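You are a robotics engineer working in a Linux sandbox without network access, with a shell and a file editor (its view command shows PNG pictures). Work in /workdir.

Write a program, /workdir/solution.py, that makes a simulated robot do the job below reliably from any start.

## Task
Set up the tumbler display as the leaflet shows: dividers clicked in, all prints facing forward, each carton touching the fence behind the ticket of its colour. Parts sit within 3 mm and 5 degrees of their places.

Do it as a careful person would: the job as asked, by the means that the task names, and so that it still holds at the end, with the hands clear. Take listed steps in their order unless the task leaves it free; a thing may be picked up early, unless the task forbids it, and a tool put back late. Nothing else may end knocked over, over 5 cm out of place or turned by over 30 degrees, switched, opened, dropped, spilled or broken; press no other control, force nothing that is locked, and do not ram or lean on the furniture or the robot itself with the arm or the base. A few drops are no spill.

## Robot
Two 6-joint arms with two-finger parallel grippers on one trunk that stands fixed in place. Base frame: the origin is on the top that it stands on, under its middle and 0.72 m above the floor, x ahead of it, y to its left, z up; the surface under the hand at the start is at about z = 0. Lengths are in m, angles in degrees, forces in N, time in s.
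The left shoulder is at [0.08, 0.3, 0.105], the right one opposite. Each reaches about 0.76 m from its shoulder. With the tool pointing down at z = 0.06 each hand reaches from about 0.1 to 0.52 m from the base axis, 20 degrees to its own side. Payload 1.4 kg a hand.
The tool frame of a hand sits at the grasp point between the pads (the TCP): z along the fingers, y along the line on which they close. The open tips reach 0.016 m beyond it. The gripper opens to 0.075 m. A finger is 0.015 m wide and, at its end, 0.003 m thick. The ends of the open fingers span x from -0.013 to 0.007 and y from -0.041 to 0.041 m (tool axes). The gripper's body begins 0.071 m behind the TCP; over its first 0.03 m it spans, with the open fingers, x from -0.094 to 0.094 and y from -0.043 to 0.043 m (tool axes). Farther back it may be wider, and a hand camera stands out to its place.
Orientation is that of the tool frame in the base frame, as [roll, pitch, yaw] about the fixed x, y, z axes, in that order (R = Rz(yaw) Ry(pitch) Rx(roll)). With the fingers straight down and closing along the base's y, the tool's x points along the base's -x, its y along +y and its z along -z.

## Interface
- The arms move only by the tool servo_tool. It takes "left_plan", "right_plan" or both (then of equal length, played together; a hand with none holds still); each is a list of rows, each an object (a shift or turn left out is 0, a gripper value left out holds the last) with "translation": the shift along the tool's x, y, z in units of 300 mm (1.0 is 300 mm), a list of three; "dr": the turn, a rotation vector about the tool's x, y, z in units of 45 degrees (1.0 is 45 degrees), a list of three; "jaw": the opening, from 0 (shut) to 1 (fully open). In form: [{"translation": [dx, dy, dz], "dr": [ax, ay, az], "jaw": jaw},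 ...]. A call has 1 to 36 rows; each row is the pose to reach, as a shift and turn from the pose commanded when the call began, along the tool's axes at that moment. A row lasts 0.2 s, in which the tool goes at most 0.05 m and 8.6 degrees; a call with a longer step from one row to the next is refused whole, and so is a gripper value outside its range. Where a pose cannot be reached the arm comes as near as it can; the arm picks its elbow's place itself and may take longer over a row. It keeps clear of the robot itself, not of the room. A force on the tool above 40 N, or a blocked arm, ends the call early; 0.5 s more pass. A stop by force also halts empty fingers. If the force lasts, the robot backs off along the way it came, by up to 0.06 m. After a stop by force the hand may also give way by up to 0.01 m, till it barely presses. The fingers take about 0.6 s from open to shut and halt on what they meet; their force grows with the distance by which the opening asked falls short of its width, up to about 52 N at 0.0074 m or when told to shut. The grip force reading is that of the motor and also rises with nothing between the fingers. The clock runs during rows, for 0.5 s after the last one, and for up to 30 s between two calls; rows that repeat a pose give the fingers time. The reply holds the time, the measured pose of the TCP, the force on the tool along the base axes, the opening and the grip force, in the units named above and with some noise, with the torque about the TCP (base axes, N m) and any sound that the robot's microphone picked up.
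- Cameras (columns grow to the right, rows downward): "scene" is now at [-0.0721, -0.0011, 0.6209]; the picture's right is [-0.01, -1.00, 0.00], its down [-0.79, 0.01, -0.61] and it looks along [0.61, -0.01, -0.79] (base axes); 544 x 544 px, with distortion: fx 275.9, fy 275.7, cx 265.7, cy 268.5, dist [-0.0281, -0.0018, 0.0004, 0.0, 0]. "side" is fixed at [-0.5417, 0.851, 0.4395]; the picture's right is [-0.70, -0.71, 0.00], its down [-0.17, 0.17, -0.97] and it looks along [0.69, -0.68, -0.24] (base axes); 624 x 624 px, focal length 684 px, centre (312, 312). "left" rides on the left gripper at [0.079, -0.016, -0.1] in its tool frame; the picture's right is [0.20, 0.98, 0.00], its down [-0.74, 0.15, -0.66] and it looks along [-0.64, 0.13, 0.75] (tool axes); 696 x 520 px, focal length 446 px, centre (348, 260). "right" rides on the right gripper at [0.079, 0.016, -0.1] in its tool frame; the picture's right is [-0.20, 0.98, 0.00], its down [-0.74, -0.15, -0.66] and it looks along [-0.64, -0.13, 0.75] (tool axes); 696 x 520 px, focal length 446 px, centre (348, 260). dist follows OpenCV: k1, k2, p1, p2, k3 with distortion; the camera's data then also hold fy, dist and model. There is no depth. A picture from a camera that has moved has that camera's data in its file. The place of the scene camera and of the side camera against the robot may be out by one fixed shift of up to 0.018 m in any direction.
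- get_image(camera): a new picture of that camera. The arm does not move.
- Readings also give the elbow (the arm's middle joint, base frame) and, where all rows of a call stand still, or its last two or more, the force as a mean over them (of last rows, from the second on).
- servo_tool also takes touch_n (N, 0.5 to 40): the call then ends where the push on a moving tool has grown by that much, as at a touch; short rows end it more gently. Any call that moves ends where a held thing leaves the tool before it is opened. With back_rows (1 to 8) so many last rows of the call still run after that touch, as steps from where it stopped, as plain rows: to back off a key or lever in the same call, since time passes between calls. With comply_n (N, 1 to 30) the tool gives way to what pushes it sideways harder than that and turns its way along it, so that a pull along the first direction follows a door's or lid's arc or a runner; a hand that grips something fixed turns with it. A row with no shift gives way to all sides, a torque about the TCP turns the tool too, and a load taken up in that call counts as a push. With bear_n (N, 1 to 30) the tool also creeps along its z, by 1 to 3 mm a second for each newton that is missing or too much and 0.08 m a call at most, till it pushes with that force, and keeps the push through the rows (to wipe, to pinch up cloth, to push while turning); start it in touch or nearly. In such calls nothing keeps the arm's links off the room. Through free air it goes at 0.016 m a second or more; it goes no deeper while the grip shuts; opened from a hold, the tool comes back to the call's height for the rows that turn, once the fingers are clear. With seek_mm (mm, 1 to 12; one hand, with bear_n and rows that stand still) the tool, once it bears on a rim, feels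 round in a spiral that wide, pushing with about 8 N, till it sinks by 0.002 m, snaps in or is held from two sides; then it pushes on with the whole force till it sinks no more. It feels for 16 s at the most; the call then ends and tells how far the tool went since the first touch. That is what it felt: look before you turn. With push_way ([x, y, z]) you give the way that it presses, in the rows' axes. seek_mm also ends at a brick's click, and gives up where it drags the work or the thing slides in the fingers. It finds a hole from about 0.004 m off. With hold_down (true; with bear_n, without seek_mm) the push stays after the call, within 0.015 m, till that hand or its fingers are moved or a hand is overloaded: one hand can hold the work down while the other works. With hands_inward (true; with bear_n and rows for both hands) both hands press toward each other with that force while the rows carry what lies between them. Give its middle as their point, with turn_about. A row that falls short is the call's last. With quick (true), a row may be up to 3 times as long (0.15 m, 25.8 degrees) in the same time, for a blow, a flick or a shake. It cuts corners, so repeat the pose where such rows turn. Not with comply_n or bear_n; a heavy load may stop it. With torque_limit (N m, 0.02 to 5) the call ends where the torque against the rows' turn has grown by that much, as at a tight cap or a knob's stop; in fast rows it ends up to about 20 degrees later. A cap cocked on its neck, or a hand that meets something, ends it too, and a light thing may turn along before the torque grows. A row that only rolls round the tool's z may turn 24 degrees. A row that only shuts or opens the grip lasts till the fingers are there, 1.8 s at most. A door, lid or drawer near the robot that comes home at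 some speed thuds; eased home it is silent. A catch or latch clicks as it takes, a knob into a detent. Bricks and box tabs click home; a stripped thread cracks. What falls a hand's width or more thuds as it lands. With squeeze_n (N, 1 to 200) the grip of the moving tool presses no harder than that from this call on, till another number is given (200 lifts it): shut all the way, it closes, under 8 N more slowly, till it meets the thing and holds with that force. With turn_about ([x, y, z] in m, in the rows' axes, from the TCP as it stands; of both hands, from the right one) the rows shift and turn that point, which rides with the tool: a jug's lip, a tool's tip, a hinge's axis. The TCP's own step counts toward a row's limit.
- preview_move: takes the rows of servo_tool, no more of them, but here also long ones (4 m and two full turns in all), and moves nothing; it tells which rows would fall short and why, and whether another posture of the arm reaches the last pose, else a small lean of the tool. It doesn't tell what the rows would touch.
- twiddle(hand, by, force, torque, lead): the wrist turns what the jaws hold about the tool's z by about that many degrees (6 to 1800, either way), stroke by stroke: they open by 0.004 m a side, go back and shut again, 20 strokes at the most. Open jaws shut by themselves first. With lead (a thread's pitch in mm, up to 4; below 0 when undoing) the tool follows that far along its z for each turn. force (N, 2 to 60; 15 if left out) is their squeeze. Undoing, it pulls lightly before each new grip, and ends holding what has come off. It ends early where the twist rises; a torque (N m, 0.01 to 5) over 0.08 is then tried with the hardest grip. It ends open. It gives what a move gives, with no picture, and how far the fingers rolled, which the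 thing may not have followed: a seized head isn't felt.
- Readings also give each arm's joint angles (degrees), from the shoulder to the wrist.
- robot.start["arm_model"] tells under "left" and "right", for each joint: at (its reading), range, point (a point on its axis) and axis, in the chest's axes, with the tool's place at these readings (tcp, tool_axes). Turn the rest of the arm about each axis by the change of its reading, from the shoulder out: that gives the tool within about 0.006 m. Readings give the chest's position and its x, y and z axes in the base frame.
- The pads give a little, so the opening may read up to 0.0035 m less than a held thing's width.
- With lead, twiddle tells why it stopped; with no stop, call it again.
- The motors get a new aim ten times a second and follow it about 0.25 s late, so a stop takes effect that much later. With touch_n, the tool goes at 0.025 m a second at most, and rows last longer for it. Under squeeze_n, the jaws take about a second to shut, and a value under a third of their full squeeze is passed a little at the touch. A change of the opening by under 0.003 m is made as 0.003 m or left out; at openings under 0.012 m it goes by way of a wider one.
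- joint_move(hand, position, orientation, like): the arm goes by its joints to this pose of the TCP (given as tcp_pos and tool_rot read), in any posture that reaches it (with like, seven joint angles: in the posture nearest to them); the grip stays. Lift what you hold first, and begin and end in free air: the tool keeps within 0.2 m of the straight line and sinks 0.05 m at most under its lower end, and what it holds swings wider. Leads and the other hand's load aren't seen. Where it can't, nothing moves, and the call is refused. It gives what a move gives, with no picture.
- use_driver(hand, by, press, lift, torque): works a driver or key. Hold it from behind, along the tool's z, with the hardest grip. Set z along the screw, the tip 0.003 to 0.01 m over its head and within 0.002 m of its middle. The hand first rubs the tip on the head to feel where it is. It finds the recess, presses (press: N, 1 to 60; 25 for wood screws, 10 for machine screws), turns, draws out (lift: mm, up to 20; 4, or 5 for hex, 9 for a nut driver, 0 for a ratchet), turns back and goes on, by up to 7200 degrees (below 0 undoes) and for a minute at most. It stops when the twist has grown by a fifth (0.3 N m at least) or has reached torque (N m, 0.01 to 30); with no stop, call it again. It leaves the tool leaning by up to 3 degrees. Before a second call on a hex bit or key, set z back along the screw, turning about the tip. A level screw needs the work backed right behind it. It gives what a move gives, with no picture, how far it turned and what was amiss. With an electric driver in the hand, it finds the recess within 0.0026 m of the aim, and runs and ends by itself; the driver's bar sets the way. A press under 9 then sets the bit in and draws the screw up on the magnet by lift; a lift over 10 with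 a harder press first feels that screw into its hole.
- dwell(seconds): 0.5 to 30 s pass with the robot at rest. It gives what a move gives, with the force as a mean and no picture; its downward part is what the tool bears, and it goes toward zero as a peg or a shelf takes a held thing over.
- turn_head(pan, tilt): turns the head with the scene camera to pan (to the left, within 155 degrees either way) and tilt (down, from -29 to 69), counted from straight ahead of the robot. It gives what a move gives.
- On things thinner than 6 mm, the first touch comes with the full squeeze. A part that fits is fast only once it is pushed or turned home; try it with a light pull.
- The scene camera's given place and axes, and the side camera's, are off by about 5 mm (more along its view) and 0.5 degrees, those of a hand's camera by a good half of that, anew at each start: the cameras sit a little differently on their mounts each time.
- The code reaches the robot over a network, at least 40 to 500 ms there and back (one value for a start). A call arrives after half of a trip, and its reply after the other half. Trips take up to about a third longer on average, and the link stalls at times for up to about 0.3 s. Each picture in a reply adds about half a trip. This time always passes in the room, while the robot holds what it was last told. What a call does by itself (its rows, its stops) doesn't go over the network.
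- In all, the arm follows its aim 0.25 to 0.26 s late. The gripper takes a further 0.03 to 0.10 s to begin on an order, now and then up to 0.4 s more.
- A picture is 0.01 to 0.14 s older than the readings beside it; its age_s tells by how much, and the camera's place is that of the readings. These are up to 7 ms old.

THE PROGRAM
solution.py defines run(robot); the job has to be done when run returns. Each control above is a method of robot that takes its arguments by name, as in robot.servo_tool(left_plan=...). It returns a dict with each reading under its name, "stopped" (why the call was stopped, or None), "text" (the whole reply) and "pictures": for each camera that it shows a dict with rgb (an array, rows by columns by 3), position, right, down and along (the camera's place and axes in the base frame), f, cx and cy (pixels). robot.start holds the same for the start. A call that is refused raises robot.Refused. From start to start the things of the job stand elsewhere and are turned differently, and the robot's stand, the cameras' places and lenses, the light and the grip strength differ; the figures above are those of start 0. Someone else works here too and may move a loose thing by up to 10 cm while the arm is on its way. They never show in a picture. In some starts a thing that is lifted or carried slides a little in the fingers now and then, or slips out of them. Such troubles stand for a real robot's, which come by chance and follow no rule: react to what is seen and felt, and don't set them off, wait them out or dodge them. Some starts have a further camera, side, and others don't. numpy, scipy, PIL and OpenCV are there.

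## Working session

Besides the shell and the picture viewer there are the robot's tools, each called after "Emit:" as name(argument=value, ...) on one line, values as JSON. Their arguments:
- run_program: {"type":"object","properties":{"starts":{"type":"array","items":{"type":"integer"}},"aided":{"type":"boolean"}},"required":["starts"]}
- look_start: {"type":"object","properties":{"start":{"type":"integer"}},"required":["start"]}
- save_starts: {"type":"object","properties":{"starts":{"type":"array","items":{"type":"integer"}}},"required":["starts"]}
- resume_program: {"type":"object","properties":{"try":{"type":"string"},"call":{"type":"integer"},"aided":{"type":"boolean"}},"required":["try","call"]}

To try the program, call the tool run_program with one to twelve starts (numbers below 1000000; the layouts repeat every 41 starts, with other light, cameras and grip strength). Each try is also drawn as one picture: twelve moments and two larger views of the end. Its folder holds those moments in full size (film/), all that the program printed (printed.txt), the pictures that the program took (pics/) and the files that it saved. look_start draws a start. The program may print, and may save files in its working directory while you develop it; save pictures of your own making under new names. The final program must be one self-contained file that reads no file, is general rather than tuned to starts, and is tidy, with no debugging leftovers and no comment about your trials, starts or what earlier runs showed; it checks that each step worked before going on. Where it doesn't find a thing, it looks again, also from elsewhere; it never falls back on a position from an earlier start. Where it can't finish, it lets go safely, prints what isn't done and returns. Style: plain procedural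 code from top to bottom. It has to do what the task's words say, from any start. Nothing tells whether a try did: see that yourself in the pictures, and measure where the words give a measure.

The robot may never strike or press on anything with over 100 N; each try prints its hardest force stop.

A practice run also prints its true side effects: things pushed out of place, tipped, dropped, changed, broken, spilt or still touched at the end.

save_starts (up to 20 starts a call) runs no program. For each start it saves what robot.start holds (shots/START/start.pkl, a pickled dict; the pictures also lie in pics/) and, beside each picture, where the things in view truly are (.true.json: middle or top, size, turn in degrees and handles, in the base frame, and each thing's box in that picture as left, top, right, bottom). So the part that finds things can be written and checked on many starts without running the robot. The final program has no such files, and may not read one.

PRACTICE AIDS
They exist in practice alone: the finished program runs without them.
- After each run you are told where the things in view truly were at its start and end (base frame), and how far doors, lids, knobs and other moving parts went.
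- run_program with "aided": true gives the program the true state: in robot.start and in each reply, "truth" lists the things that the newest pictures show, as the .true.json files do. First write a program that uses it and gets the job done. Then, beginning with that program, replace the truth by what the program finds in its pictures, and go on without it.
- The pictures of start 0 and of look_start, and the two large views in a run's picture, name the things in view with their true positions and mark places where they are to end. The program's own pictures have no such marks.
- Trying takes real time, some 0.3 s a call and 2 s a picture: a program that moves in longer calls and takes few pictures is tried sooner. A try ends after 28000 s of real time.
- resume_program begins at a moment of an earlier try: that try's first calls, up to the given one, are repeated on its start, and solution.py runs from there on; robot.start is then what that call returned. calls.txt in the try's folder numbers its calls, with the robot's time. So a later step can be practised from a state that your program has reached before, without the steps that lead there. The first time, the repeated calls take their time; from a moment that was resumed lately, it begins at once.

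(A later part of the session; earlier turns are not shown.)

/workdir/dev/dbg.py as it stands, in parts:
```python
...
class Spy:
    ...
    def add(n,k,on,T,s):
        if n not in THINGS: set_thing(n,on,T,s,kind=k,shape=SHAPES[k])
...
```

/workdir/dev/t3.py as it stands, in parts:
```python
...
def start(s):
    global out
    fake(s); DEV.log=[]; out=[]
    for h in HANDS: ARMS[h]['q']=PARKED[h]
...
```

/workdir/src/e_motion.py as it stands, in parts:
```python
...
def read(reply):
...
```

```bash
cd /workdir; cat src/e_motion.py; sed -n 30,90p src/f_looking.py
```

```text
# ---------------------------------------------------------------- moving an arm

ROOM = [box(shift(z=-1), (4000, 4000, 1000)), box(shift(-0.04), (150, 80, 700)), box(np.eye(4), (100, 100, 100))]
PARKED = {hand: np.array([-25 * SIDE[hand], -30, 72, 48, 0, 0]) * DEG for hand in HANDS}
STIFFNESS = np.array([80, 80, 80, 10, 10, 10])
SHORT = 'the arm did not get there'
EMPTY = 0.0012
WEIGHT = {'header': 0.45, 'carton': 1.0}
RESERVE = np.array([0, 0, 6, 0, 6, 0]) * DEG
FRICTION = np.array([0.12, 0.25, 0.14, 0.16, 0.18, 0.16]) * DEG


class Trouble(Exception):
    """A step did not work."""


def other(hand):
    return HANDS[1 - HANDS.index(hand)]


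def read(reply):
    for hand, arm in ARMS.items():
        R = Rotation.from_euler('xyz', reply[hand + '_tool_rot'], degrees=True).as_matrix()
        q = (np.array(reply[hand + '_joint angles'])[[0, 1, 3, 4, 5, 6]] - (0, 0, 0, 0, 90, 0)) * DEG
        q[[0, 4, 5]] *= SIDE[hand]
        arm['q'] = angles_near(hand, pose(R, reply[hand + '_tcp_pos']), q)
        arm['width'] = reply[hand + '_gripper_width']
        arm['force'] = np.array(reply[hand + '_contact_force'])


def check_grips():
    """Notes a part that has left the fingers as lost somewhere under them."""
    for hand in HANDS:
        for name in riders_of(hand):
            across = SIZE[THINGS[name]['kind']][np.abs(THINGS[name]['at'][1, :3]).argmax()] * MM
            if ARMS[hand]['width'] < max(EMPTY, across - 0.008):
                here = pose_of(name)
                set_thing(name, None, place(*here[:2, 3], yaw_of(here)), ON_TABLE, lost=True)
                raise Trouble(f'the {name} slipped out of the fingers')


def send(hand, aims, opening=None, **options):
    """Gives the motors these angles, a row each. Tells why the arm stopped early, if it did.
    After a row that fell short, the aim is known only roughly until the arm next rests in free air."""
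    arm = ARMS[hand]
    for first in range(0, len(aims), 36):
        part = aims[first:first + 36]
        steps = [twist(inv(fk(hand, arm['aim'])) @ T) for T in fk(hand, part)]
        rows = [{'translation': list(v[:3] / 0.3), 'dr': list(v[3:] / (45 * DEG))} for v in steps]
        if opening is not None:
            rows[0]['jaw'] = float(np.clip(opening / OPENING, 0, 1))
        reply = WORLD['robot'].servo_tool(**{hand + '_plan': rows}, **options)
        DEV.sent(hand, part, opening, options, reply)  #D
        read(reply)
        short = re.search(r'out of reach.*?row (\d+)', reply['text'])
        if reply['stopped']:
            arm['aim'] = arm['q']
        elif short:
            arm.update(aim=np.vstack([arm['aim'], part])[:int(short[1]) + 1][-2:].mean(0), adrift=True)
        else:
            arm['aim'] = part[-1]
        arm['heard'] += reply['text']
        check_grips()
        if reply['stopped'] or short:
            DEV.say('  stopped:', reply['stopped'], [x for x in reply['text'].splitlines() if 'short' in x])  #D
            return reply['stopped'] or SHORT
    return None


def in_rows(hand, way, step, angle):
    """Spaces rows along a finely sampled way, so that the tool goes at most a step and an angle from row to row."""
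    D = inv(fk(hand, way[:-1])) @ fk(hand, way[1:])
    turns = Rotation.from_matrix(D[:, :3, :3]).magnitude()
    count = np.r_[0, np.cumsum(np.maximum(norm(D[:, :3, 3], axis=1) / step, turns / (angle * DEG)) + 1e-6)]
    marks = np.linspace(0, count[-1], int(count[-1]) + 2)[1:]
    return np.stack([np.interp(marks, count, angles) for angles in way.T], 1)


def drive(hand, way, step=0.008, angle=3, pushes=0, **options):
    """Takes the arm through true joint angles. The soft joints' aim leads by their friction and by their load:
    what the hand holds, and the pushes that it is to give (forces, and torques about the origin)."""
    arm, tools = ARMS[hand], fk(hand, way)
    pushes = pushes + np.zeros((len(way), 6))
    for name in riders_of(hand):
        kind = THINGS[name]['kind']
        middle = (tools @ THINGS[name]['at'] @ shift(z=SIZE[kind][2] * MM / 2))[:, :3, 3]
        pushes += np.c_[0 * middle + (0, 0, 1), np.cross(middle, (0, 0, 1))] * WEIGHT.get(kind, 0)
    pushes[:, 3:] -= np.cross(tools[:, :3, 3], pushes[:, :3])
    way = motor_angles(hand, way) + arm['trim'] + np.einsum('nij,ni->nj', jacobian(hand, way), pushes) / STIFFNESS
    aims = [arm['aim']]
    for before, now in zip(np.vstack([arm['aim'] - FRICTION * arm['lead'], way]), way):
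        arm['lead'] = np.clip(arm['lead'] + (now - before) / (0.06 * DEG), -1, 1)
        aims.append(np.clip(now + FRICTION * arm['lead'], LOW - RESERVE, HIGH + RESERVE))
    return send(hand, in_rows(hand, np.array(aims), step, angle), **options)


def reach(hand, T):
    """Joint angles for tool poses. Where the wrist cannot bend far enough, the tool leans outward about its TCP."""
    for _ in range(4):
        q = ik(hand, T)
        over = np.clip(q[..., 3] - ARMS[hand]['bias'][3] - HIGH[3] + DEG, 0, 6 * DEG)
        axis = shift(*T[..., :3, 3].T) @ turn(2, q[..., 0])
        T = axis @ turn(1, -0.7 * over) @ inv(axis) @ T
    return q


def between(A, B):
    """Poses along the straight line from A to B."""
    v = twist(inv(A) @ B)
    count = int(max(norm(v[:3]) / (4 * MM), norm(v[3:]) / DEG)) + 3
    return A @ small_moves(np.linspace(0, 1, count + 1)[1:, None] * v)


def glide(hand, goals, step=0.008, pushes=None, **options):
    """Takes the tool along straight lines through these poses, each with its push. With pushes, the first
    pose is where it should be already."""
    if pushes is None:
        goals, pushes = [pose_of(hand)] + goals, np.zeros((len(goals) + 1, 6))
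    lines = [between(A, B) for A, B in zip(goals, goals[1:])]
    way = reach(hand, np.concatenate(lines))
    if slack(way).min() < -7:
        raise Trouble('a pose is out of reach')
    pushes = np.vstack([np.linspace(a, b, len(line) + 1)[1:] for a, b, line in zip(pushes, pushes[1:], lines)])
    return drive(hand, way, step, pushes=pushes, **options)


def settle(hand, goal, point):
    """Takes the tool through free air to a pose, and trims the aim until the readings put a point that rides with
    the tool (base frame, at that pose) in its place."""
    arm = ARMS[hand]
    for _ in range(5):
        stop = glide(hand, [pose_of(hand), goal], 0.005, np.zeros((2, 6)))
        if stop and 'left the tool' not in stop:
            raise Trouble('the hand met something')
        miss = carry(pose_of(hand) @ inv(goal), point[None])[0] - point
        DEV.say('    settle', f(miss), g(arm['trim'] / DEG, 2))  #D
        if norm(miss) < 0.001:
            break
        arm['trim'] = np.clip(arm['trim'] + 0.7 * (ik(hand, goal) - true_angles(hand)), -0.8 * DEG, 0.8 * DEG)


def push(force, T):
    """A force along the axes of the frame T at its origin, as a force and a torque about the base frame's."""
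    force = T[:3, :3] @ force
    return np.r_[force, np.cross(T[:3, 3], force)]


def grip(hand, opening, squeeze=200):
    """Opens or shuts the fingers. Tells why they stopped early, if they did."""
    return send(hand, np.array([ARMS[hand]['aim']] * 3), opening, squeeze_n=squeeze)


def obstacles(*left_out):
    """Boxes for all that stands in the room, but for these things."""
    standing = [name for name, thing in THINGS.items() if thing['on'] not in HANDS and name not in left_out]
    zones = [box(pose_of(name), *zone) for name in standing for zone in KEEP_OUT.get(THINGS[name]['kind'], [])]
    return ROOM + boxes_of(standing) + zones + WORLD['unknown']


def load_balls(name):
    """Balls along the edges of a held thing, in the tool's frame."""
    points = THINGS[name]['shape']['points']
    points = points[np.unique(np.round(points / 0.025), axis=0, return_index=True)[1]]
    return np.c_[carry(THINGS[name]['at'], points), np.full(len(points), 0.003)]


def arm_boxes(hand, q):
    """The room that the other arm must leave to this one."""
    frames = joint_frames(hand, q)
    return [box(shift(*BASE[hand]), (130, 130, 150), (0, 0, -105)), box(frames[1], (150, 150, 350), (0, 0, -10)),
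            box(frames[2], (170, 140, 330), (-20, 0, -10)), box(frames[6], (260, 150, 300), (5, 0, -260))]


def clearance(hand, q, at_tool, boxes, others=True, leeway=0):
    """How far the arm at these angles is from the boxes and, with some leeway, from what the robot keeps free
    round itself. The other arm counts as it stands, or as parked."""
    centres, radii = arm_balls(hand, q, at_tool)
    tool, size = centres[..., -len(at_tool):, :], at_tool[:, 3]
    foot = tool - BASE[hand]
    foot[..., 2] = np.maximum(foot[..., 2], 0)
    frames = joint_frames(hand, q)
    least = ((frames[4][..., :3, 3] - BASE[hand]) * frames[0][..., :3, 0]).sum(-1) - 0.03
    upper = carry(inv(frames[1]), tool)
    upper[..., 2] -= np.clip(upper[..., 2], 0, UPPER)
    least = np.minimum(least, (np.minimum(norm(foot, axis=-1) - 0.07, norm(upper, axis=-1) - 0.055) - size).min(-1))
    rest = true_angles(other(hand)) if others else PARKED[other(hand)]
    least = np.minimum(least, gap(centres, radii, arm_boxes(other(hand), rest)))
    return np.minimum(least + leeway, gap(centres, radii, boxes))


def find_way(hand, start, goal, at_tool, boxes):
    """A way between two sets of joint angles that keeps clear of the room, and how clear it is all along."""
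    ends = np.array([start, goal])
    leeway = max(0, 0.024 - clearance(hand, ends, at_tool, []).min())
    need = min(0.015, clearance(hand, ends, at_tool, boxes, leeway=leeway).min() - 0.003)
    marks = np.r_[np.linspace(0, 1, 10)[1:] ** 2, np.linspace(1, 2, 9)[1:], 3 - np.linspace(1, 0, 10)[1:] ** 2]
    blend = np.maximum(0, 1 - np.abs(marks[:, None] - np.arange(4)))
    for scatters in ((0, 25, 15, 8, 30, 12, 6), (50, 30, 15, 8, 20, 10, 4), (70, 40, 25, 12, 30, 15, 6)) * 2:
        best = np.linspace(start, goal, 4)
        for attempt, scatter in enumerate(scatters):
            ways = np.repeat(best[None], 70 if scatter else 1, 0)
            noise = RANDOM.normal(size=(len(ways) - 1, 2, 6)) * 0.6 + RANDOM.normal(size=(len(ways) - 1, 1, 6)) * 0.8
            ways[1:, 1:3] = np.clip(ways[1:, 1:3] + noise * scatter * DEG * (0.5, 0.8, 0.8, 1, 0.6, 0.6),
                                    LOW + 6 * DEG, HIGH - 6 * DEG)
            gaps = clearance(hand, blend @ ways, at_tool, boxes, leeway=leeway)
            lengths = norm(np.diff(blend @ ways, axis=1, prepend=ways[:, :1]), axis=-1)
            risk = 2500 * np.maximum(0, 0.045 - gaps) ** 2 + 2000 * np.maximum(0, need + 0.001 - gaps)
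            best = ways[(lengths * (1 + risk) + 0.02 * risk).sum(1).argmin()]
            way = np.vstack([np.linspace(a, b, 40, endpoint=False) for a, b in zip(best, best[1:])] + [goal])
            gaps = clearance(hand, way, at_tool, boxes, leeway=leeway)
            if gaps.min() >= need and (attempt >= 3 or gaps[20:-20].min() > 0.027):
                DEV.say('    travel', hand, attempt, 'gap', g(gaps[[0, 30, 60, 90, -1]] / MM, 0), g(gaps.min() / MM), g(goal / DEG, 0), g(leeway / MM, 0))  #D
                return way, gaps
    DEV.say('  no way', hand, g(gaps[::10] / MM, 0), g(start / DEG, 0), g(goal / DEG, 0))  #D
    raise Trouble('there is no clear way for the arm')


def travel(hand, goal, opening=None, wary=False):
    """Takes the arm to these true joint angles. The fingers shut to an opening before it, or open to it after.
    If wary, it stops short of a goal where the room is tight. Tells whether it went all the way."""
    arm = ARMS[hand]
    if opening is not None and opening < arm['width'] - 0.002:
        grip(hand, opening)
    at_tool = np.vstack([hand_balls(hand, arm['width'])] + [load_balls(name) for name in riders_of(hand)])
    arm['trim'] = np.zeros(6)
    for attempt in range(3):
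        way, gaps = find_way(hand, true_angles(hand), goal, at_tool, obstacles() + boxes_of(riders_of(other(hand))))
        count = np.flatnonzero(gaps > 0.028).max(initial=0) + 1 if wary and gaps[-1] < 0.018 else len(way)
        stop = drive(hand, way[:count], np.clip(gaps[:count] * 0.9, 0.012, 0.044), 7.5)
        lag = twist(inv(fk(hand, arm['aim'])) @ fk(hand, arm['q']))
        arrived = not stop and norm(lag[:3]) < 0.014 and norm(lag[3:]) < 5 * DEG
        if arm.pop('adrift', False) or not (arrived or stop):
            arm['aim'] = arm['q'] + FRICTION * arm['lead']
        if arrived:
            break
        if attempt == 2 or stop not in (None, SHORT):
            raise Trouble(stop or SHORT)
    if opening is not None and opening > arm['width'] + 0.002 and count == len(way):
        grip(hand, opening)
    return count == len(way)


def parked(hand):
    return np.abs(true_angles(hand) - PARKED[hand]).max() < 10 * DEG


def park(hand):
    if not parked(hand):
        travel(hand, PARKED[hand])
        free = (norm(along[..., None] * rays[:, None] - centres, axis=-1) > balls[1] + 0.005).all(1)
        points, normals = points[free], normals[free]
    a = np.c_[normals, -(normals * points[:, :2]).sum(1) / points[:, 2]] * view['K'][0, 0] / points[:, 2:] * MM
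    J = np.c_[a, np.cross(points - T[:3, 3], a) / 0.06]
    doubts = inv(J.T @ J / (1 + len(J) / 150) + np.eye(6) / 100)
    across = T[:3, 0] @ doubts[:3, :3] @ T[:3, 0] * (name in CARTONS)
    return (np.trace(doubts) + 12 * across) ** 0.5 + 0.2 * len(some['points']) / (len(J) + 5)


def viewpoint(hand, names, facing, others=True):
    """How good the best safe view of these things is for a hand's camera (less is better), and the joint angles
    for it. The other arm counts as it stands, or as parked."""
    target = carry(pose_of(names[0]), THINGS[names[0]]['shape']['points']).mean(0)[None]
    q = RANDOM.uniform(LOW + 10 * DEG, HIGH - 10 * DEG, (100000, 6))
    q[:, 0] = np.arctan2(*(target[0] - BASE[hand])[1::-1]) + RANDOM.uniform(-1, 1, len(q))
    q[:, 3] = np.clip(RANDOM.uniform(90, 210, len(q)) * DEG - q[:, 1] - q[:, 2], LOW[3] + 0.15, HIGH[3] - 0.15)
    cameras = fk(hand, q) @ camera_mount(hand)
    x, y, z = carry(inv(cameras), target)[:, 0].T
    square = np.abs((cameras[:, :3, 3] - target) @ pose_of(names[0])[:3, 1]) / norm([x, y, z], axis=0)
    q = q[(square >= facing[0]) & (square <= facing[1]) & (np.abs(x) < 0.45 * z) & (np.abs(y + 0.2 * z) < 0.3 * z)
          & (z > 0.16) & (z < 0.55)][:4000]
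    rest = true_angles(other(hand)) if others else PARKED[other(hand)]
    room = clearance(hand, q, hand_balls(hand, OPENING), obstacles() + boxes_of(riders_of(other(hand))), others)
    room *= gap(*arm_balls(hand, q, hand_balls(hand, OPENING)), arm_boxes(other(hand), rest)) > 0.06
    q = q[room > max(0.012, min(0.04, 0.7 * room.max(initial=0)))][:200 if others else 80]
    view = {'K': ARMS[hand]['K'], 'free': np.pad(np.full((480, 656), 9.0), 20)}
    mask_fingers(view, camera_mount(hand), OPENING)
    balls = arm_balls(other(hand), rest, hand_balls(other(hand), ARMS[other(hand)]['width']))
    boxes = [b for b in boxes_of(THINGS) if gap(target[None], 0, [b]) < 0.2]
    costs = [sum(blur(view, camera, name, boxes, balls) for name in names) for camera in fk(hand, q) @ camera_mount(hand)]
    costs += 0.15 * norm(q - true_angles(hand), axis=1)
    DEV.say('    watch', hand, names, len(q), g(np.sort(costs)[:3], 2))  #D
    return (costs.min(), q[costs.argmin()]) if len(q) else (np.inf, None)


def best_eyes(name, facing):
    """The hands, the one first whose camera sees a part and its base better; one that is at work is preferred."""
    return sorted(HANDS, key=lambda hand: viewpoint(hand, (name, THINGS[name]['on']), facing, False)[0] * (1 + 0.3 * parked(hand)))


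def watch(hand, *names, facing=ANYHOW):
    """Takes a hand to where its camera has a good view of these things. Tells whether there is such a place."""
    _, q = viewpoint(hand, names, facing)
    if q is not None:
        travel(hand, q, OPENING)
    return q is not None


def approach(hand, goal, name, opening=None):
    """Takes the tool to a pose near a thing. Where the room is tight, it looks from a little way off first."""
    at = inv(pose_of(name)) @ goal
    if not travel(hand, reach(hand, goal), opening, wary=True):
        look([hand], THINGS[name]['on'] or name)
        travel(hand, reach(hand, pose_of(name) @ at), opening)
```

```bash
cd /workdir; cp -r src src_bak13; cat > dev/wrap.py <<'E'
import glob,ast,tokenize,io,sys
LIM=120
def wrap_file(path):
    src=open(path).read(); tree=ast.dump(ast.parse(src)); left=[]
    skip=set()
    while True:
        lines=src.split('\n')
        bad=[i for i,l in enumerate(lines) if len(l)>LIM and not l.rstrip().endswith('#D') and l not in skip]
        if not bad: break
        i=bad[0]; L=lines[i]; stack=[]; cands=[]; prev=None
        toks=list(tokenize.generate_tokens(io.StringIO(src).readline))
        for n,t in enumerate(toks):
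            if t.start[0]>i+1: break
            if t.start[0]==i+1 and stack and prev is not None and prev.end[0]==i+1 and t.type not in (tokenize.NL,tokenize.NEWLINE):
                col=stack[-1]; pen=None
                if prev.string==',' : pen=0
                if t.string in ('for','if','else','and','or'): pen=-0.6 if t.string in('for','if') else 0.2
                if t.string in ('+','-','*','@','&','|','/') and prev.string not in '([,=' and L[t.start[1]-1]==' ' and L[t.end[1]]==' ': pen=0.7
                if pen is not None:
                    a=L[:t.start[1]].rstrip(); b=' '*col+L[t.start[1]:]
                    # nothing opened later on this line may continue on the next
                    if len(a)<=LIM and len(b)<=LIM and len(b.strip())>8:
                        cands.append((len(stack)*2+pen-0.004*len(a),a,b,t.start[1]))
            if t.type==tokenize.OP and t.string in '([{': stack.append(t.end[1])
            if t.type==tokenize.OP and t.string in ')]}': stack.pop()
            prev=t
        if not cands: skip.add(L); left.append(L); continue
        _,a,b,_=min(cands)
        print(a);print(b);print()
        lines[i:i+1]=[a,b]; src='\n'.join(lines)
    assert ast.dump(ast.parse(src))==tree
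    if 'write' in sys.argv: open(path,'w').write(src)
    return left
left=[]
for p in sorted(glob.glob('/workdir/src/[a-z]_*.py')): left+=[(p[13:],l) for l in wrap_file(p)]
print('LEFT'); [print(*x,sep='\n') for x in left]
E
python3 dev/wrap.py
```

```text
                (-3, 6, -32, 11), (-27, 6, -32, 11), (-40, 2, -31, 6), (-6, 11, -52, 14), (-30, 11, -52, 14),
                (-48, 11, -55, 14)]

    half += [(length / 2 - radius * (1 - np.cos(a)), height - radius * (1 - np.sin(a)))
             for a in np.arange(4) * 30 * DEG]

    edges = [((k * a[0], y, a[1]), (k * b[0], y, b[1])) for a, b in lines for k in (-1, 1)
             for y in (-thick / 2, thick / 2)]

LYING = {kind: shift(0, -height / 2 * MM, thick / 2 * MM) @ turn(0, -90 * DEG)
         for kind, (_, thick, height) in SIZE.items()}

        z, info, share, seen = fit(view, model, T, spread, boxes) if widely else refine(view, model, T, spread,
                                                                                        np.zeros(6), boxes)

        fits.append((share - (0.003 + 0.35 / (seen + 8)) * z @ z - sliding * (0.04 + 7 / (seen + 1)), P, spread, z,
                     info, share, seen))

        spread = np.c_[np.diag(JOINT_DRIFT),
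                       np.linalg.solve(J.T @ J + 1e-4 * np.eye(6), J[:3].T) * TOOL_DRIFT * min(1, moved / 30)]

    costs = [sum(blur(view, camera, name, boxes, balls) for name in names)
             for camera in fk(hand, q) @ camera_mount(hand)]

    return sorted(HANDS, key=lambda hand: viewpoint(hand, (name, THINGS[name]['on']), facing, False)[0]
                  * (1 + 0.3 * parked(hand)))

        points = carry(rest,
                       np.vstack([spots((-22, 0, 22), (-22, 0, 22), [125.2]), spots((-28.2, 28.2), (-23, 23), heights),

                             (['table'],
                              np.vstack([spots((-75, 75), (-60, 0, 60), [1]), spots((-30, 30), (-105, 105), [1])]))],

            'ticket rack': [(list(LANES),
                             np.vstack([spots(tickets, (-1.7, 1.7), (20, 39)), spots(tickets, [0], [43.2])])),

                              (['table'], np.vstack([spots(range(-200, 201, 40), [-20], [1]),
                                                     spots((-230, 230), (0, 20), [1])]))]}[name]

    yaw, points = RANDOM.uniform(-np.pi, np.pi,
                                 len(rays)), marks[0][1][RANDOM.integers(len(marks[0][1]), size=len(rays))]

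            tries = np.vstack([tries, np.repeat(tries, 60, 0) + RANDOM.normal(size=(60 * len(tries), 3)) * reach
                               * (MM, MM, DEG)])

            rest = rest[np.hypot(norm(rest[:, :2] - rest[0, :2], axis=1) / 0.015,
                                 wrap(rest[:, 2] - rest[0, 2]) / 0.3) > 1]

        z, _, share, seen = fit(view, model, inv(camera) @ T, spread,
                                own + [(to_box @ T, half) for to_box, half in others])

    return (at[:, 2] > 0.02) & (at[:, 2] < pixel(view['free'], project(view, at))) & ~hidden(points, camera[:3, 3],
                                                                                             boxes_of(THINGS))

    points = spots(np.linspace(-0.42, 0.42, 8) * length, (-thick / 2 - 0.2, thick / 2 + 0.2),
                   (0.6 * height, 0.9 * height))

                thing['votes'][[side, 2 - side]] += np.array([2, -2]) * (0.6 - dark
                                                                         / light) * (np.ptp(uv, axis=0).min() > 14)

                thing['votes'][front] += (np.clip(1 - patch @ paint / (paint @ paint), 0, 0.8).mean()
                                          - 0.3) * len(patch) / 8

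                        (((-24, 24), range(30, 96, 13)), (range(-15, 16, 5), (5, 9, 13, 17)),
                         (range(-15, 16, 5), (108, 112, 116, 120)))]

    y, rim = {'header': (72, 38), 'divider': (8, 18), 'fence': (-52, 18), 'ticket': (-75, 18),
              'carton': (-22.5, 18)}[kind]

                  'carton': ([0], [107, 92]), 'ticket': ([-6, 0, 6], [37]),
                  'deck': (np.arange(-90, 91, 30), [38])}[kind]

    dislike = [abs(abs(x) - best) / SIZE[kind][0] + (a / 70) ** 2 * (0.2 if kind == 'header' else 1)
               for x, _, a in spots]

FENCE_SPOTS = [(x, a, face) for x in np.linspace(-0.099, 0.099, 13) for a in (-0.5, -0.25, 0, 0.25, 0.5)
               for face in (0, np.pi)]

    stop = glide(hand, [tool_for(name, T) for T, _ in stages], step, [push(force, foot) for _, force in stages],
                 angle=1.2)

    return np.clip(0.22 / z, 1.4,
                   2.4), np.clip(0.25 / abs(end * HANDLING[THINGS[name]['kind']]['foot'] / 2 - x), 2, 3.5)

    q = ik(hand, np.array([[tool_for(name, entering(kind, *way, (0, 0, z))) for way in ways]
                           for z in (rim + 0.02, rim - 0.005)]))

    liking = [2 * bearable(name, end)[1] + 2 * end * goal[1, 0] - 3 * side * goal[1, 1] * (kind == 'fence')
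              for end, side in ways]

        settle(hand, tool_for(name, pose_for(at)),
               (pose_of('place') @ shift(end * HANDLING[kind]['foot'] / 2))[:3, 3] + (0, 0, at[2]))

        set_thing(name, thing['on'], thing['home'], (3, 7, 0.5, 0.5, 0.5, 3)
                  if kind == 'carton' else (1, 0.7, 3, 3.5, 1.5, 0.4))

                     for deep, tilt, lean in ((0.006, 1, 1), (0.006, 1, 0), (0.008, 0, 0))]
        + [(np.eye(4), (0, 0, -2))], end)

    liking = eases - 0.5 * dislike + RANDOM.uniform(0, 0.15,
                                                    eases.shape) - 0.2 * np.c_[[parked(hand) for hand in HANDS]]

    places = place(RANDOM.uniform(0.15, 0.48, 3000), RANDOM.uniform(-0.6, 0.6, 3000),
                   RANDOM.uniform(-np.pi, np.pi, 3000))

        at, rests = feel(hand, name, 0, partial(pose_for, tilt=0, lean=0), np.array([0.001, 0.008, rim]), (0, 0, -1),
                         -0.03, 2)

    stages = [(0.001, 1, 0, 0.3), (0.002, 1, 0, 0.7)] if swings else [(0.001, 1, 1, 0.5), (0.002, 0, 0.5, 1),
                                                                      (0.002, 0, 0, 1)]

    put(hand, name, [(pose_for(at - (0, 0, z), lean=lean), (0, -force, -down)) for z, lean, force, down in stages],
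        step=0.002)

                          for hand in HANDS] for name in parts_for(kind, x)],
                        0)[-1 - sum(s[0] == kind == 'divider' for s in steps[:k])]

    free = (room > min(0.008, room[10, 10, 18] - 0.003)) & (np.abs(decks[..., 0, 3]
                                                                   - 0.31) < max(0.13, abs(here[0, 3] - 0.31) + 0.01))

        along = np.minimum.accumulate(np.minimum(start,
                                                 ease(hand, np.stack([tools, ahead]), 0.02, obstacles(*on_deck()))))

            if len(way) < 2 or worth_of(deck_ease(pose_of('deck')[None], steps,
                                                  obstacles(*on_deck())))[0] > worth - 0.05:

    x, spin, tilt = np.reshape(np.meshgrid((-0.42, -0.2, 0, 0.2, 0.42), np.arange(0, 360, 45) * DEG,
                                           (-0.3, 0.2, 0.6, 0.9)), (3, -1))

    touches = shift(x * SIZE[kind][0] * MM, 0,
                    0.003 + 0.005 * np.abs(tilt)) @ turn(2, spin) @ turn(1, np.pi + tilt) @ shift(z=-0.016)

    tools = [shift(z=z) @ move @ here @ touches for move in (0 * moves[some, None] + np.eye(4), moves[some, None])
             for z in (0.004, 0.04)]

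    liking = np.where(eases > 0,
                      np.minimum(eases, 0.6) - 2 * norm(moves[some, :2, 3], axis=1)[:, None] - np.abs(x), -np.inf)

    ats = (place(x, y, RANDOM.uniform(-np.pi, np.pi, count), 0.125) @ LYING[kind]
           @ turn(2, np.pi * (pinches[0, 1, 2] < 0)))

    usual, paints = np.sign(sum(THINGS[name]['votes'] for name in tickets)), np.array([THINGS[name]['paints']
                                                                                       for name in tickets])

    return ease(hand, setting(kind, places[:, None], grasp), HANDLING[kind]['loose'], obstacles(),
                PRESS.get(kind))[:, 0]

    set_in(hand, name, 'deck', goals[ease_of_held(hand, name, pose_of('deck') @ goals).argmax()],
           HANDLING[kind]['depth'])

LEFT
g_grasps.py
    """How far the fingers at these poses, as the motors read them, are from what the robot keeps free round its base."""
i_cartons.py
    """Stands a carton that has fallen over on its foot again. Where no grasp does that, it is first turned as it lies."""
k_fallen.py
    """Poses of the tool on a lying plate's edges, with the fingertips level with its back; how much each is disliked."""
k_fallen.py
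    """The hand and the pinch for a lying plate: if it can be, one that brings it to a perch. None, if it is boxed in."""
m_steps.py
    """Looks over the parts of these kinds, and stands upright what leans. Gives the steps that have to be done again."""
m_steps.py
    """Takes a hand away from where it was working and parks it. It keeps what it holds, but for a carton in its lane."""
```

```bash
cd /workdir; cat src/j_deck.py; cat dev/ed.py; cat dev/all3.sh
```

```text
# ---------------------------------------------------------------- turning the deck to where the arms can work on it


def deck_ease(decks, steps, boxes=None):
    """For each of the steps to come and each pose of the deck: how easy the hardest step up to that one would be.
    With boxes (and one pose) the arms' room is checked too."""
    built = [box(np.eye(4), *part) for part in SHAPES['deck']['blocks']]
    built += [box(homes(kind, x)[0], SIZE[kind]) for kind, x in STEPS if (kind, x) not in steps]
    least = np.ones((len(steps) + 1, len(decks)))
    for k, (kind, x) in enumerate(steps):
        how, alive = HANDLING[kind], np.flatnonzero(least[k] > 0)
        best = np.zeros(len(alive))
        display = [(to_box @ inv(decks[0]), half) for to_box, half in built if boxes]
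        gone = [name for step in steps[:k] if step[0] != kind for name in parts_for(*step)]
        takes = np.sort([[ease_to_take(hand, kind, pose_of(name), obstacles(name, *gone, *on_deck()) + display)
                          for hand in HANDS] for name in parts_for(kind, x)], 0)[-1 - sum(s[0] == kind == 'divider' for s in steps[:k])]
        if kind == 'carton' or set(parts_for(kind, x)) & set(on_deck()):
            takes[:] = max(0.3, takes.max())
        for hand, take in zip(HANDS, takes) if len(alive) else ():
            body = hand_balls(hand, how['loose'])[FINGERS:]
            for home in homes(kind, x):
                tools = setting(kind, home)
                limit = np.minimum(take, gap(carry(tools, body[:, :3]), body[:, 3], built).min(0) / 0.015)
                limit = np.minimum(limit, 1.2 - 0.7 * GRASPS[kind][1])
                for some in np.array_split(np.flatnonzero(limit > 0), 8):
                    poses = decks[alive, None] @ tools[:, None, some]
                    eases = ease(hand, poses, how['loose'], boxes and boxes + display, boxes and PRESS.get(kind))
                    best = np.maximum(best, np.minimum(eases, limit[some]).max(1, initial=0))
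        least[k + 1] = 0
        least[k + 1, alive] = np.minimum(least[k, alive], best)
        built.append(box(homes(kind, x)[0], SIZE[kind]))
    return least[1:]


def worth_of(eases):
    """How good a pose of the deck is: from 0 to 1, by how many steps in a row are easy there."""
    eases = np.sqrt(np.minimum(2 * eases, 1))
    return (eases[0] + eases.mean(0) + eases[-1]) / 3


def on_deck():
    return ['deck'] + riders_of('deck')


def deck_steps(A, B):
    """How far poses of the deck are from each other, in steps of 20 mm or 10 degrees."""
    D = inv(A) @ B
    return np.hypot(norm(D[..., :2, 3], axis=-1) / 0.02, np.arctan2(D[..., 1, 0], D[..., 0, 0]) / (10 * DEG))


def deck_way(steps, now):
    """Poses that lead the deck, past all that stands round it, to a place that is worth clearly more for these
    steps than now; and that place's worth."""
    here, boxes = pose_of('deck'), obstacles(*on_deck())
    x, y, yaw = np.mgrid[-10:11, -10:11, -18:19]
    decks = place(here[0, 3] + x * 0.02, here[1, 3] + y * 0.02, yaw_of(here) + yaw * 10 * DEG)
    rim = shape(ring(0, 0, *SIZE['deck'][:2], 10), [], 15)['points']
    room = gap(carry(decks, rim), 0, boxes[1:] + [box(shift(*BASE[hand][:2]), (100, 210, 100)) for hand in HANDS])
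    free = (room > min(0.008, room[10, 10, 18] - 0.003)) & (np.abs(decks[..., 0, 3] - 0.31) < max(0.13, abs(here[0, 3] - 0.31) + 0.01))
    toll = np.where(free, 100 * np.maximum(0, 0.03 - room), np.inf)
    for T in WORLD['stuck']:
        toll += 8 * (deck_steps(decks, T) < 1.2)
    strides = norm(np.mgrid[-1:2, -1:2, -1:2], axis=0)
    cost = np.where(x * x + y * y + yaw * yaw, np.inf, 0)
    for _ in range(40):
        cost = np.minimum(cost, grey_erosion(cost, structure=-strides, mode='constant', cval=np.inf) + toll)
    cells = np.argwhere(np.isfinite(cost) & (room > 0.015) & ((x + y + yaw) % 3 == 0))
    worth = worth_of(deck_ease(decks[tuple(cells.T)], steps))
    bonus = 3 * np.minimum(room - 0.04, 0)[tuple(cells.T)] - 0.004 * cost[tuple(cells.T)]
    best, cost = (now + 0.03 if now > 0.1 else -1, [], now), np.pad(cost, 1, constant_values=np.inf)
    for _ in range(30 if len(cells) else 0):
        k = np.where(worth > 0, worth + bonus, -np.inf).argmax()
        if worth[k] <= 0 or worth[k] + bonus[k] < best[0] + 0.03:
            break
        exact, way, cell = worth_of(deck_ease(decks[tuple(cells[k])][None], steps, boxes))[0], [], cells[k]
        while cost[tuple(cell + 1)] > 0:
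            way.insert(0, decks[tuple(cell)])
            around = cost[tuple(slice(i, i + 3) for i in cell)] + np.where(strides, strides, np.inf)
            cell = cell + np.unravel_index(around.argmin(), around.shape) - 1
        if exact > now + 0.03 and exact + bonus[k] > best[0]:
            grips = grips_for(way)
            exact *= grips < 5
            if exact and exact + bonus[k] - 0.02 * grips > best[0]:
                best = exact + bonus[k] - 0.02 * grips, way, exact
                DEV.say('   candidate', f(way[-1]), g([worth[k], exact, bonus[k], grips], 2))  #D
        near = np.abs(cells - cells[k]).max(1) <= 2
        worth[near] = np.minimum(worth[near], exact + 0.1)
        worth[k] = 0
    return best[1:]


def deck_grasp(way):
    """The hand, the handle (the deck's ridge, or the header once that is in it) and the grasp that bring the deck
    farthest along these poses, and over how many of them."""
    handle = 'header' if THINGS['header']['on'] == 'deck' else 'deck'
    here, grasps, best = pose_of('deck'), inv(pose_of('deck')) @ pose_of(handle) @ GRASPS[handle][0], (0, None, None, 0)
    lead = np.clip(wrap(yaw_of(way[-1]) - yaw_of(here)), -25 * DEG, 25 * DEG)
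    tools = np.array(way)[:, None] @ grasps
    ahead = shift(*tools[..., :3, 3].T).swapaxes(0, 1)
    ahead = ahead @ turn(2, lead) @ inv(ahead) @ tools
    for hand in HANDS:
        start = ease(hand, taking(handle, pose_of(handle))[:2], HANDLING[handle]['opening'], obstacles(handle))
        along = np.minimum.accumulate(np.minimum(start, ease(hand, np.stack([tools, ahead]), 0.02, obstacles(*on_deck()))))
        score = np.sqrt(np.clip(along, 0, 0.5)).sum(0) * (1 - 0.3 * GRASPS[handle][1] - 2 * grasps[:, 2, 3])
        if score.max() > best[0]:
            best = (score.max(), hand, score.argmax(), (along[:, score.argmax()] > 0).sum())
    return best[1], handle, best[2], best[3]


def grips_for(way):
    """How many grips it takes to bring the deck along these poses; 5 stands for too many."""
    here, grips = THINGS['deck']['at'], 0
    while way and grips < 5:
        count = deck_grasp(way)[3]
        THINGS['deck']['at'], way, grips = way[count - 1], way[count:], grips + 1 if count else 5
    THINGS['deck']['at'] = here
    return grips


def drag_deck(way):
    """Slides the deck along these poses, as far as one grip allows. The grip gives, so the hand has to lead;
    it bears down on the header to keep that in its slot. Gives the poses that are left."""
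    hand, handle, chosen, count = deck_grasp(way)
    if not count:
        return []
    DEV.say('DRAG', hand, handle, f(GRASPS[handle][0][chosen]), count, 'of', len(way), f(pose_of('deck')), f(way[-1]))  #D
    park(other(hand))
    close_on(hand, handle, chosen, (RIDGE[0] if handle == 'deck' else SIZE[handle])[1] * MM)
    start = pose_of('deck')
    aim, grasp, spent = pose_of(hand), inv(start) @ pose_of(hand), 0
    for _ in range(count + 6):
        here, before = pose_of('deck'), pose_of(hand)
        sizes = deck_steps(here, np.array(way[:count]))
        k = min(sizes.argmin() + (2 if sizes.min() < 1 else 1), count - 1)
        miss = twist(inv(here) @ way[k]) * (1, 1, 0, 0, 0, 1) * min(0.9, 2 / sizes[k])
        lag = twist(inv(here @ grasp) @ here @ nudge(miss) @ inv(here) @ aim)
        excess = max(1, norm(lag[:3]) / 0.09, norm(lag[3:]) / (60 * DEG))
        goal, spent = here @ grasp @ nudge(lag / excess), spent + (excess > 1)
        if sizes[-1] < 0.4 or spent > 2 or slack(ik(hand, goal)) < 0:
            break
        down = [push((0, 0, -5 * (handle == 'header')), shift(*pose_of(hand)[:3, 3]))] * 2
        stop = glide(hand, [aim, goal], 0.008 if norm(lag[:3]) < 0.04 else 0.004, down)
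        aim, moved = pose_of(hand) if stop else goal, twist(inv(here) @ pose_of(hand) @ inv(before) @ here)
        displace('deck', moved * (0.8, 0.8, 0, 0, 0, 0.7), (10, 10, 0, 0, 0, 6))
        found = look(['scene', hand], 'deck')
        DEV.say('  drag', k, f(inv(way[k]) @ pose_of('deck')), 'lag', f(lag), 'grip', f(inv(pose_of('deck') @ grasp) @ pose_of(hand)), ARMS[hand]['width'], ARMS[hand]['force'])  #D
        if stop or not found or not EMPTY < ARMS[hand]['width'] < 0.03:
            break
    if ARMS[hand]['width'] > EMPTY:
        glide(hand, [aim, pose_of('deck') @ grasp], 0.008, np.zeros((2, 6)))
    let_go(hand, HANDLING[handle]['opening'])
    doubt('deck', (5, 5, 0, 0, 0, 3))
    look(['scene', hand], 'deck')
    sizes = deck_steps(pose_of('deck'), np.array(way))
    if deck_steps(start, pose_of('deck')) < 0.4:
        WORLD['stuck'].append(way[k])
        return []
    return way[sizes.argmin() + (sizes.min() < 0.8):]


def arrange(steps):
    """Brings the deck to where the next steps are easy; cartons that hem it in are set aside first."""
    aside = []
    for attempt in range(7):
        eases = deck_ease(pose_of('deck')[None], steps, obstacles(*on_deck()))
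        now = worth_of(eases)[0]
        DEV.say('  deck ease', g(eases, 2), now)  #D
        if now > 0.8 or (eases[0, 0] > 0.25 and (steps != STEPS or attempt > 1)):
            return
        way, worth = deck_way(steps, now)
        if worth < 0.45 and make_room('deck', 0.3, aside):
            continue
        if not way:
            return
        for _ in range(5):
            way = drag_deck(way)
            if len(way) < 2 or worth_of(deck_ease(pose_of('deck')[None], steps, obstacles(*on_deck())))[0] > worth - 0.05:
                break
def sub(p,*pairs):
    p='../src/'+p.removesuffix('.py')+'.py' if not p.startswith('.') else p; s=open(p).read()
    for a,b in zip(pairs[::2],pairs[1::2]):
        assert s.count(a)==1,(p,a,s.count(a))
        s=s.replace(a,b)
    open(p,'w').write(s)
(timeout 570 python3 t3.py $(seq 0 2 40) > /tmp/a.txt 2>&1 & timeout 570 python3 t3.py $(seq 1 2 40) > /tmp/b.txt 2>&1; wait); sort -n /tmp/a.txt /tmp/b.txt | sed 's/0\././g; s/ [lr]\.[6-9]//g; s/ [lr]1.0//g'
```

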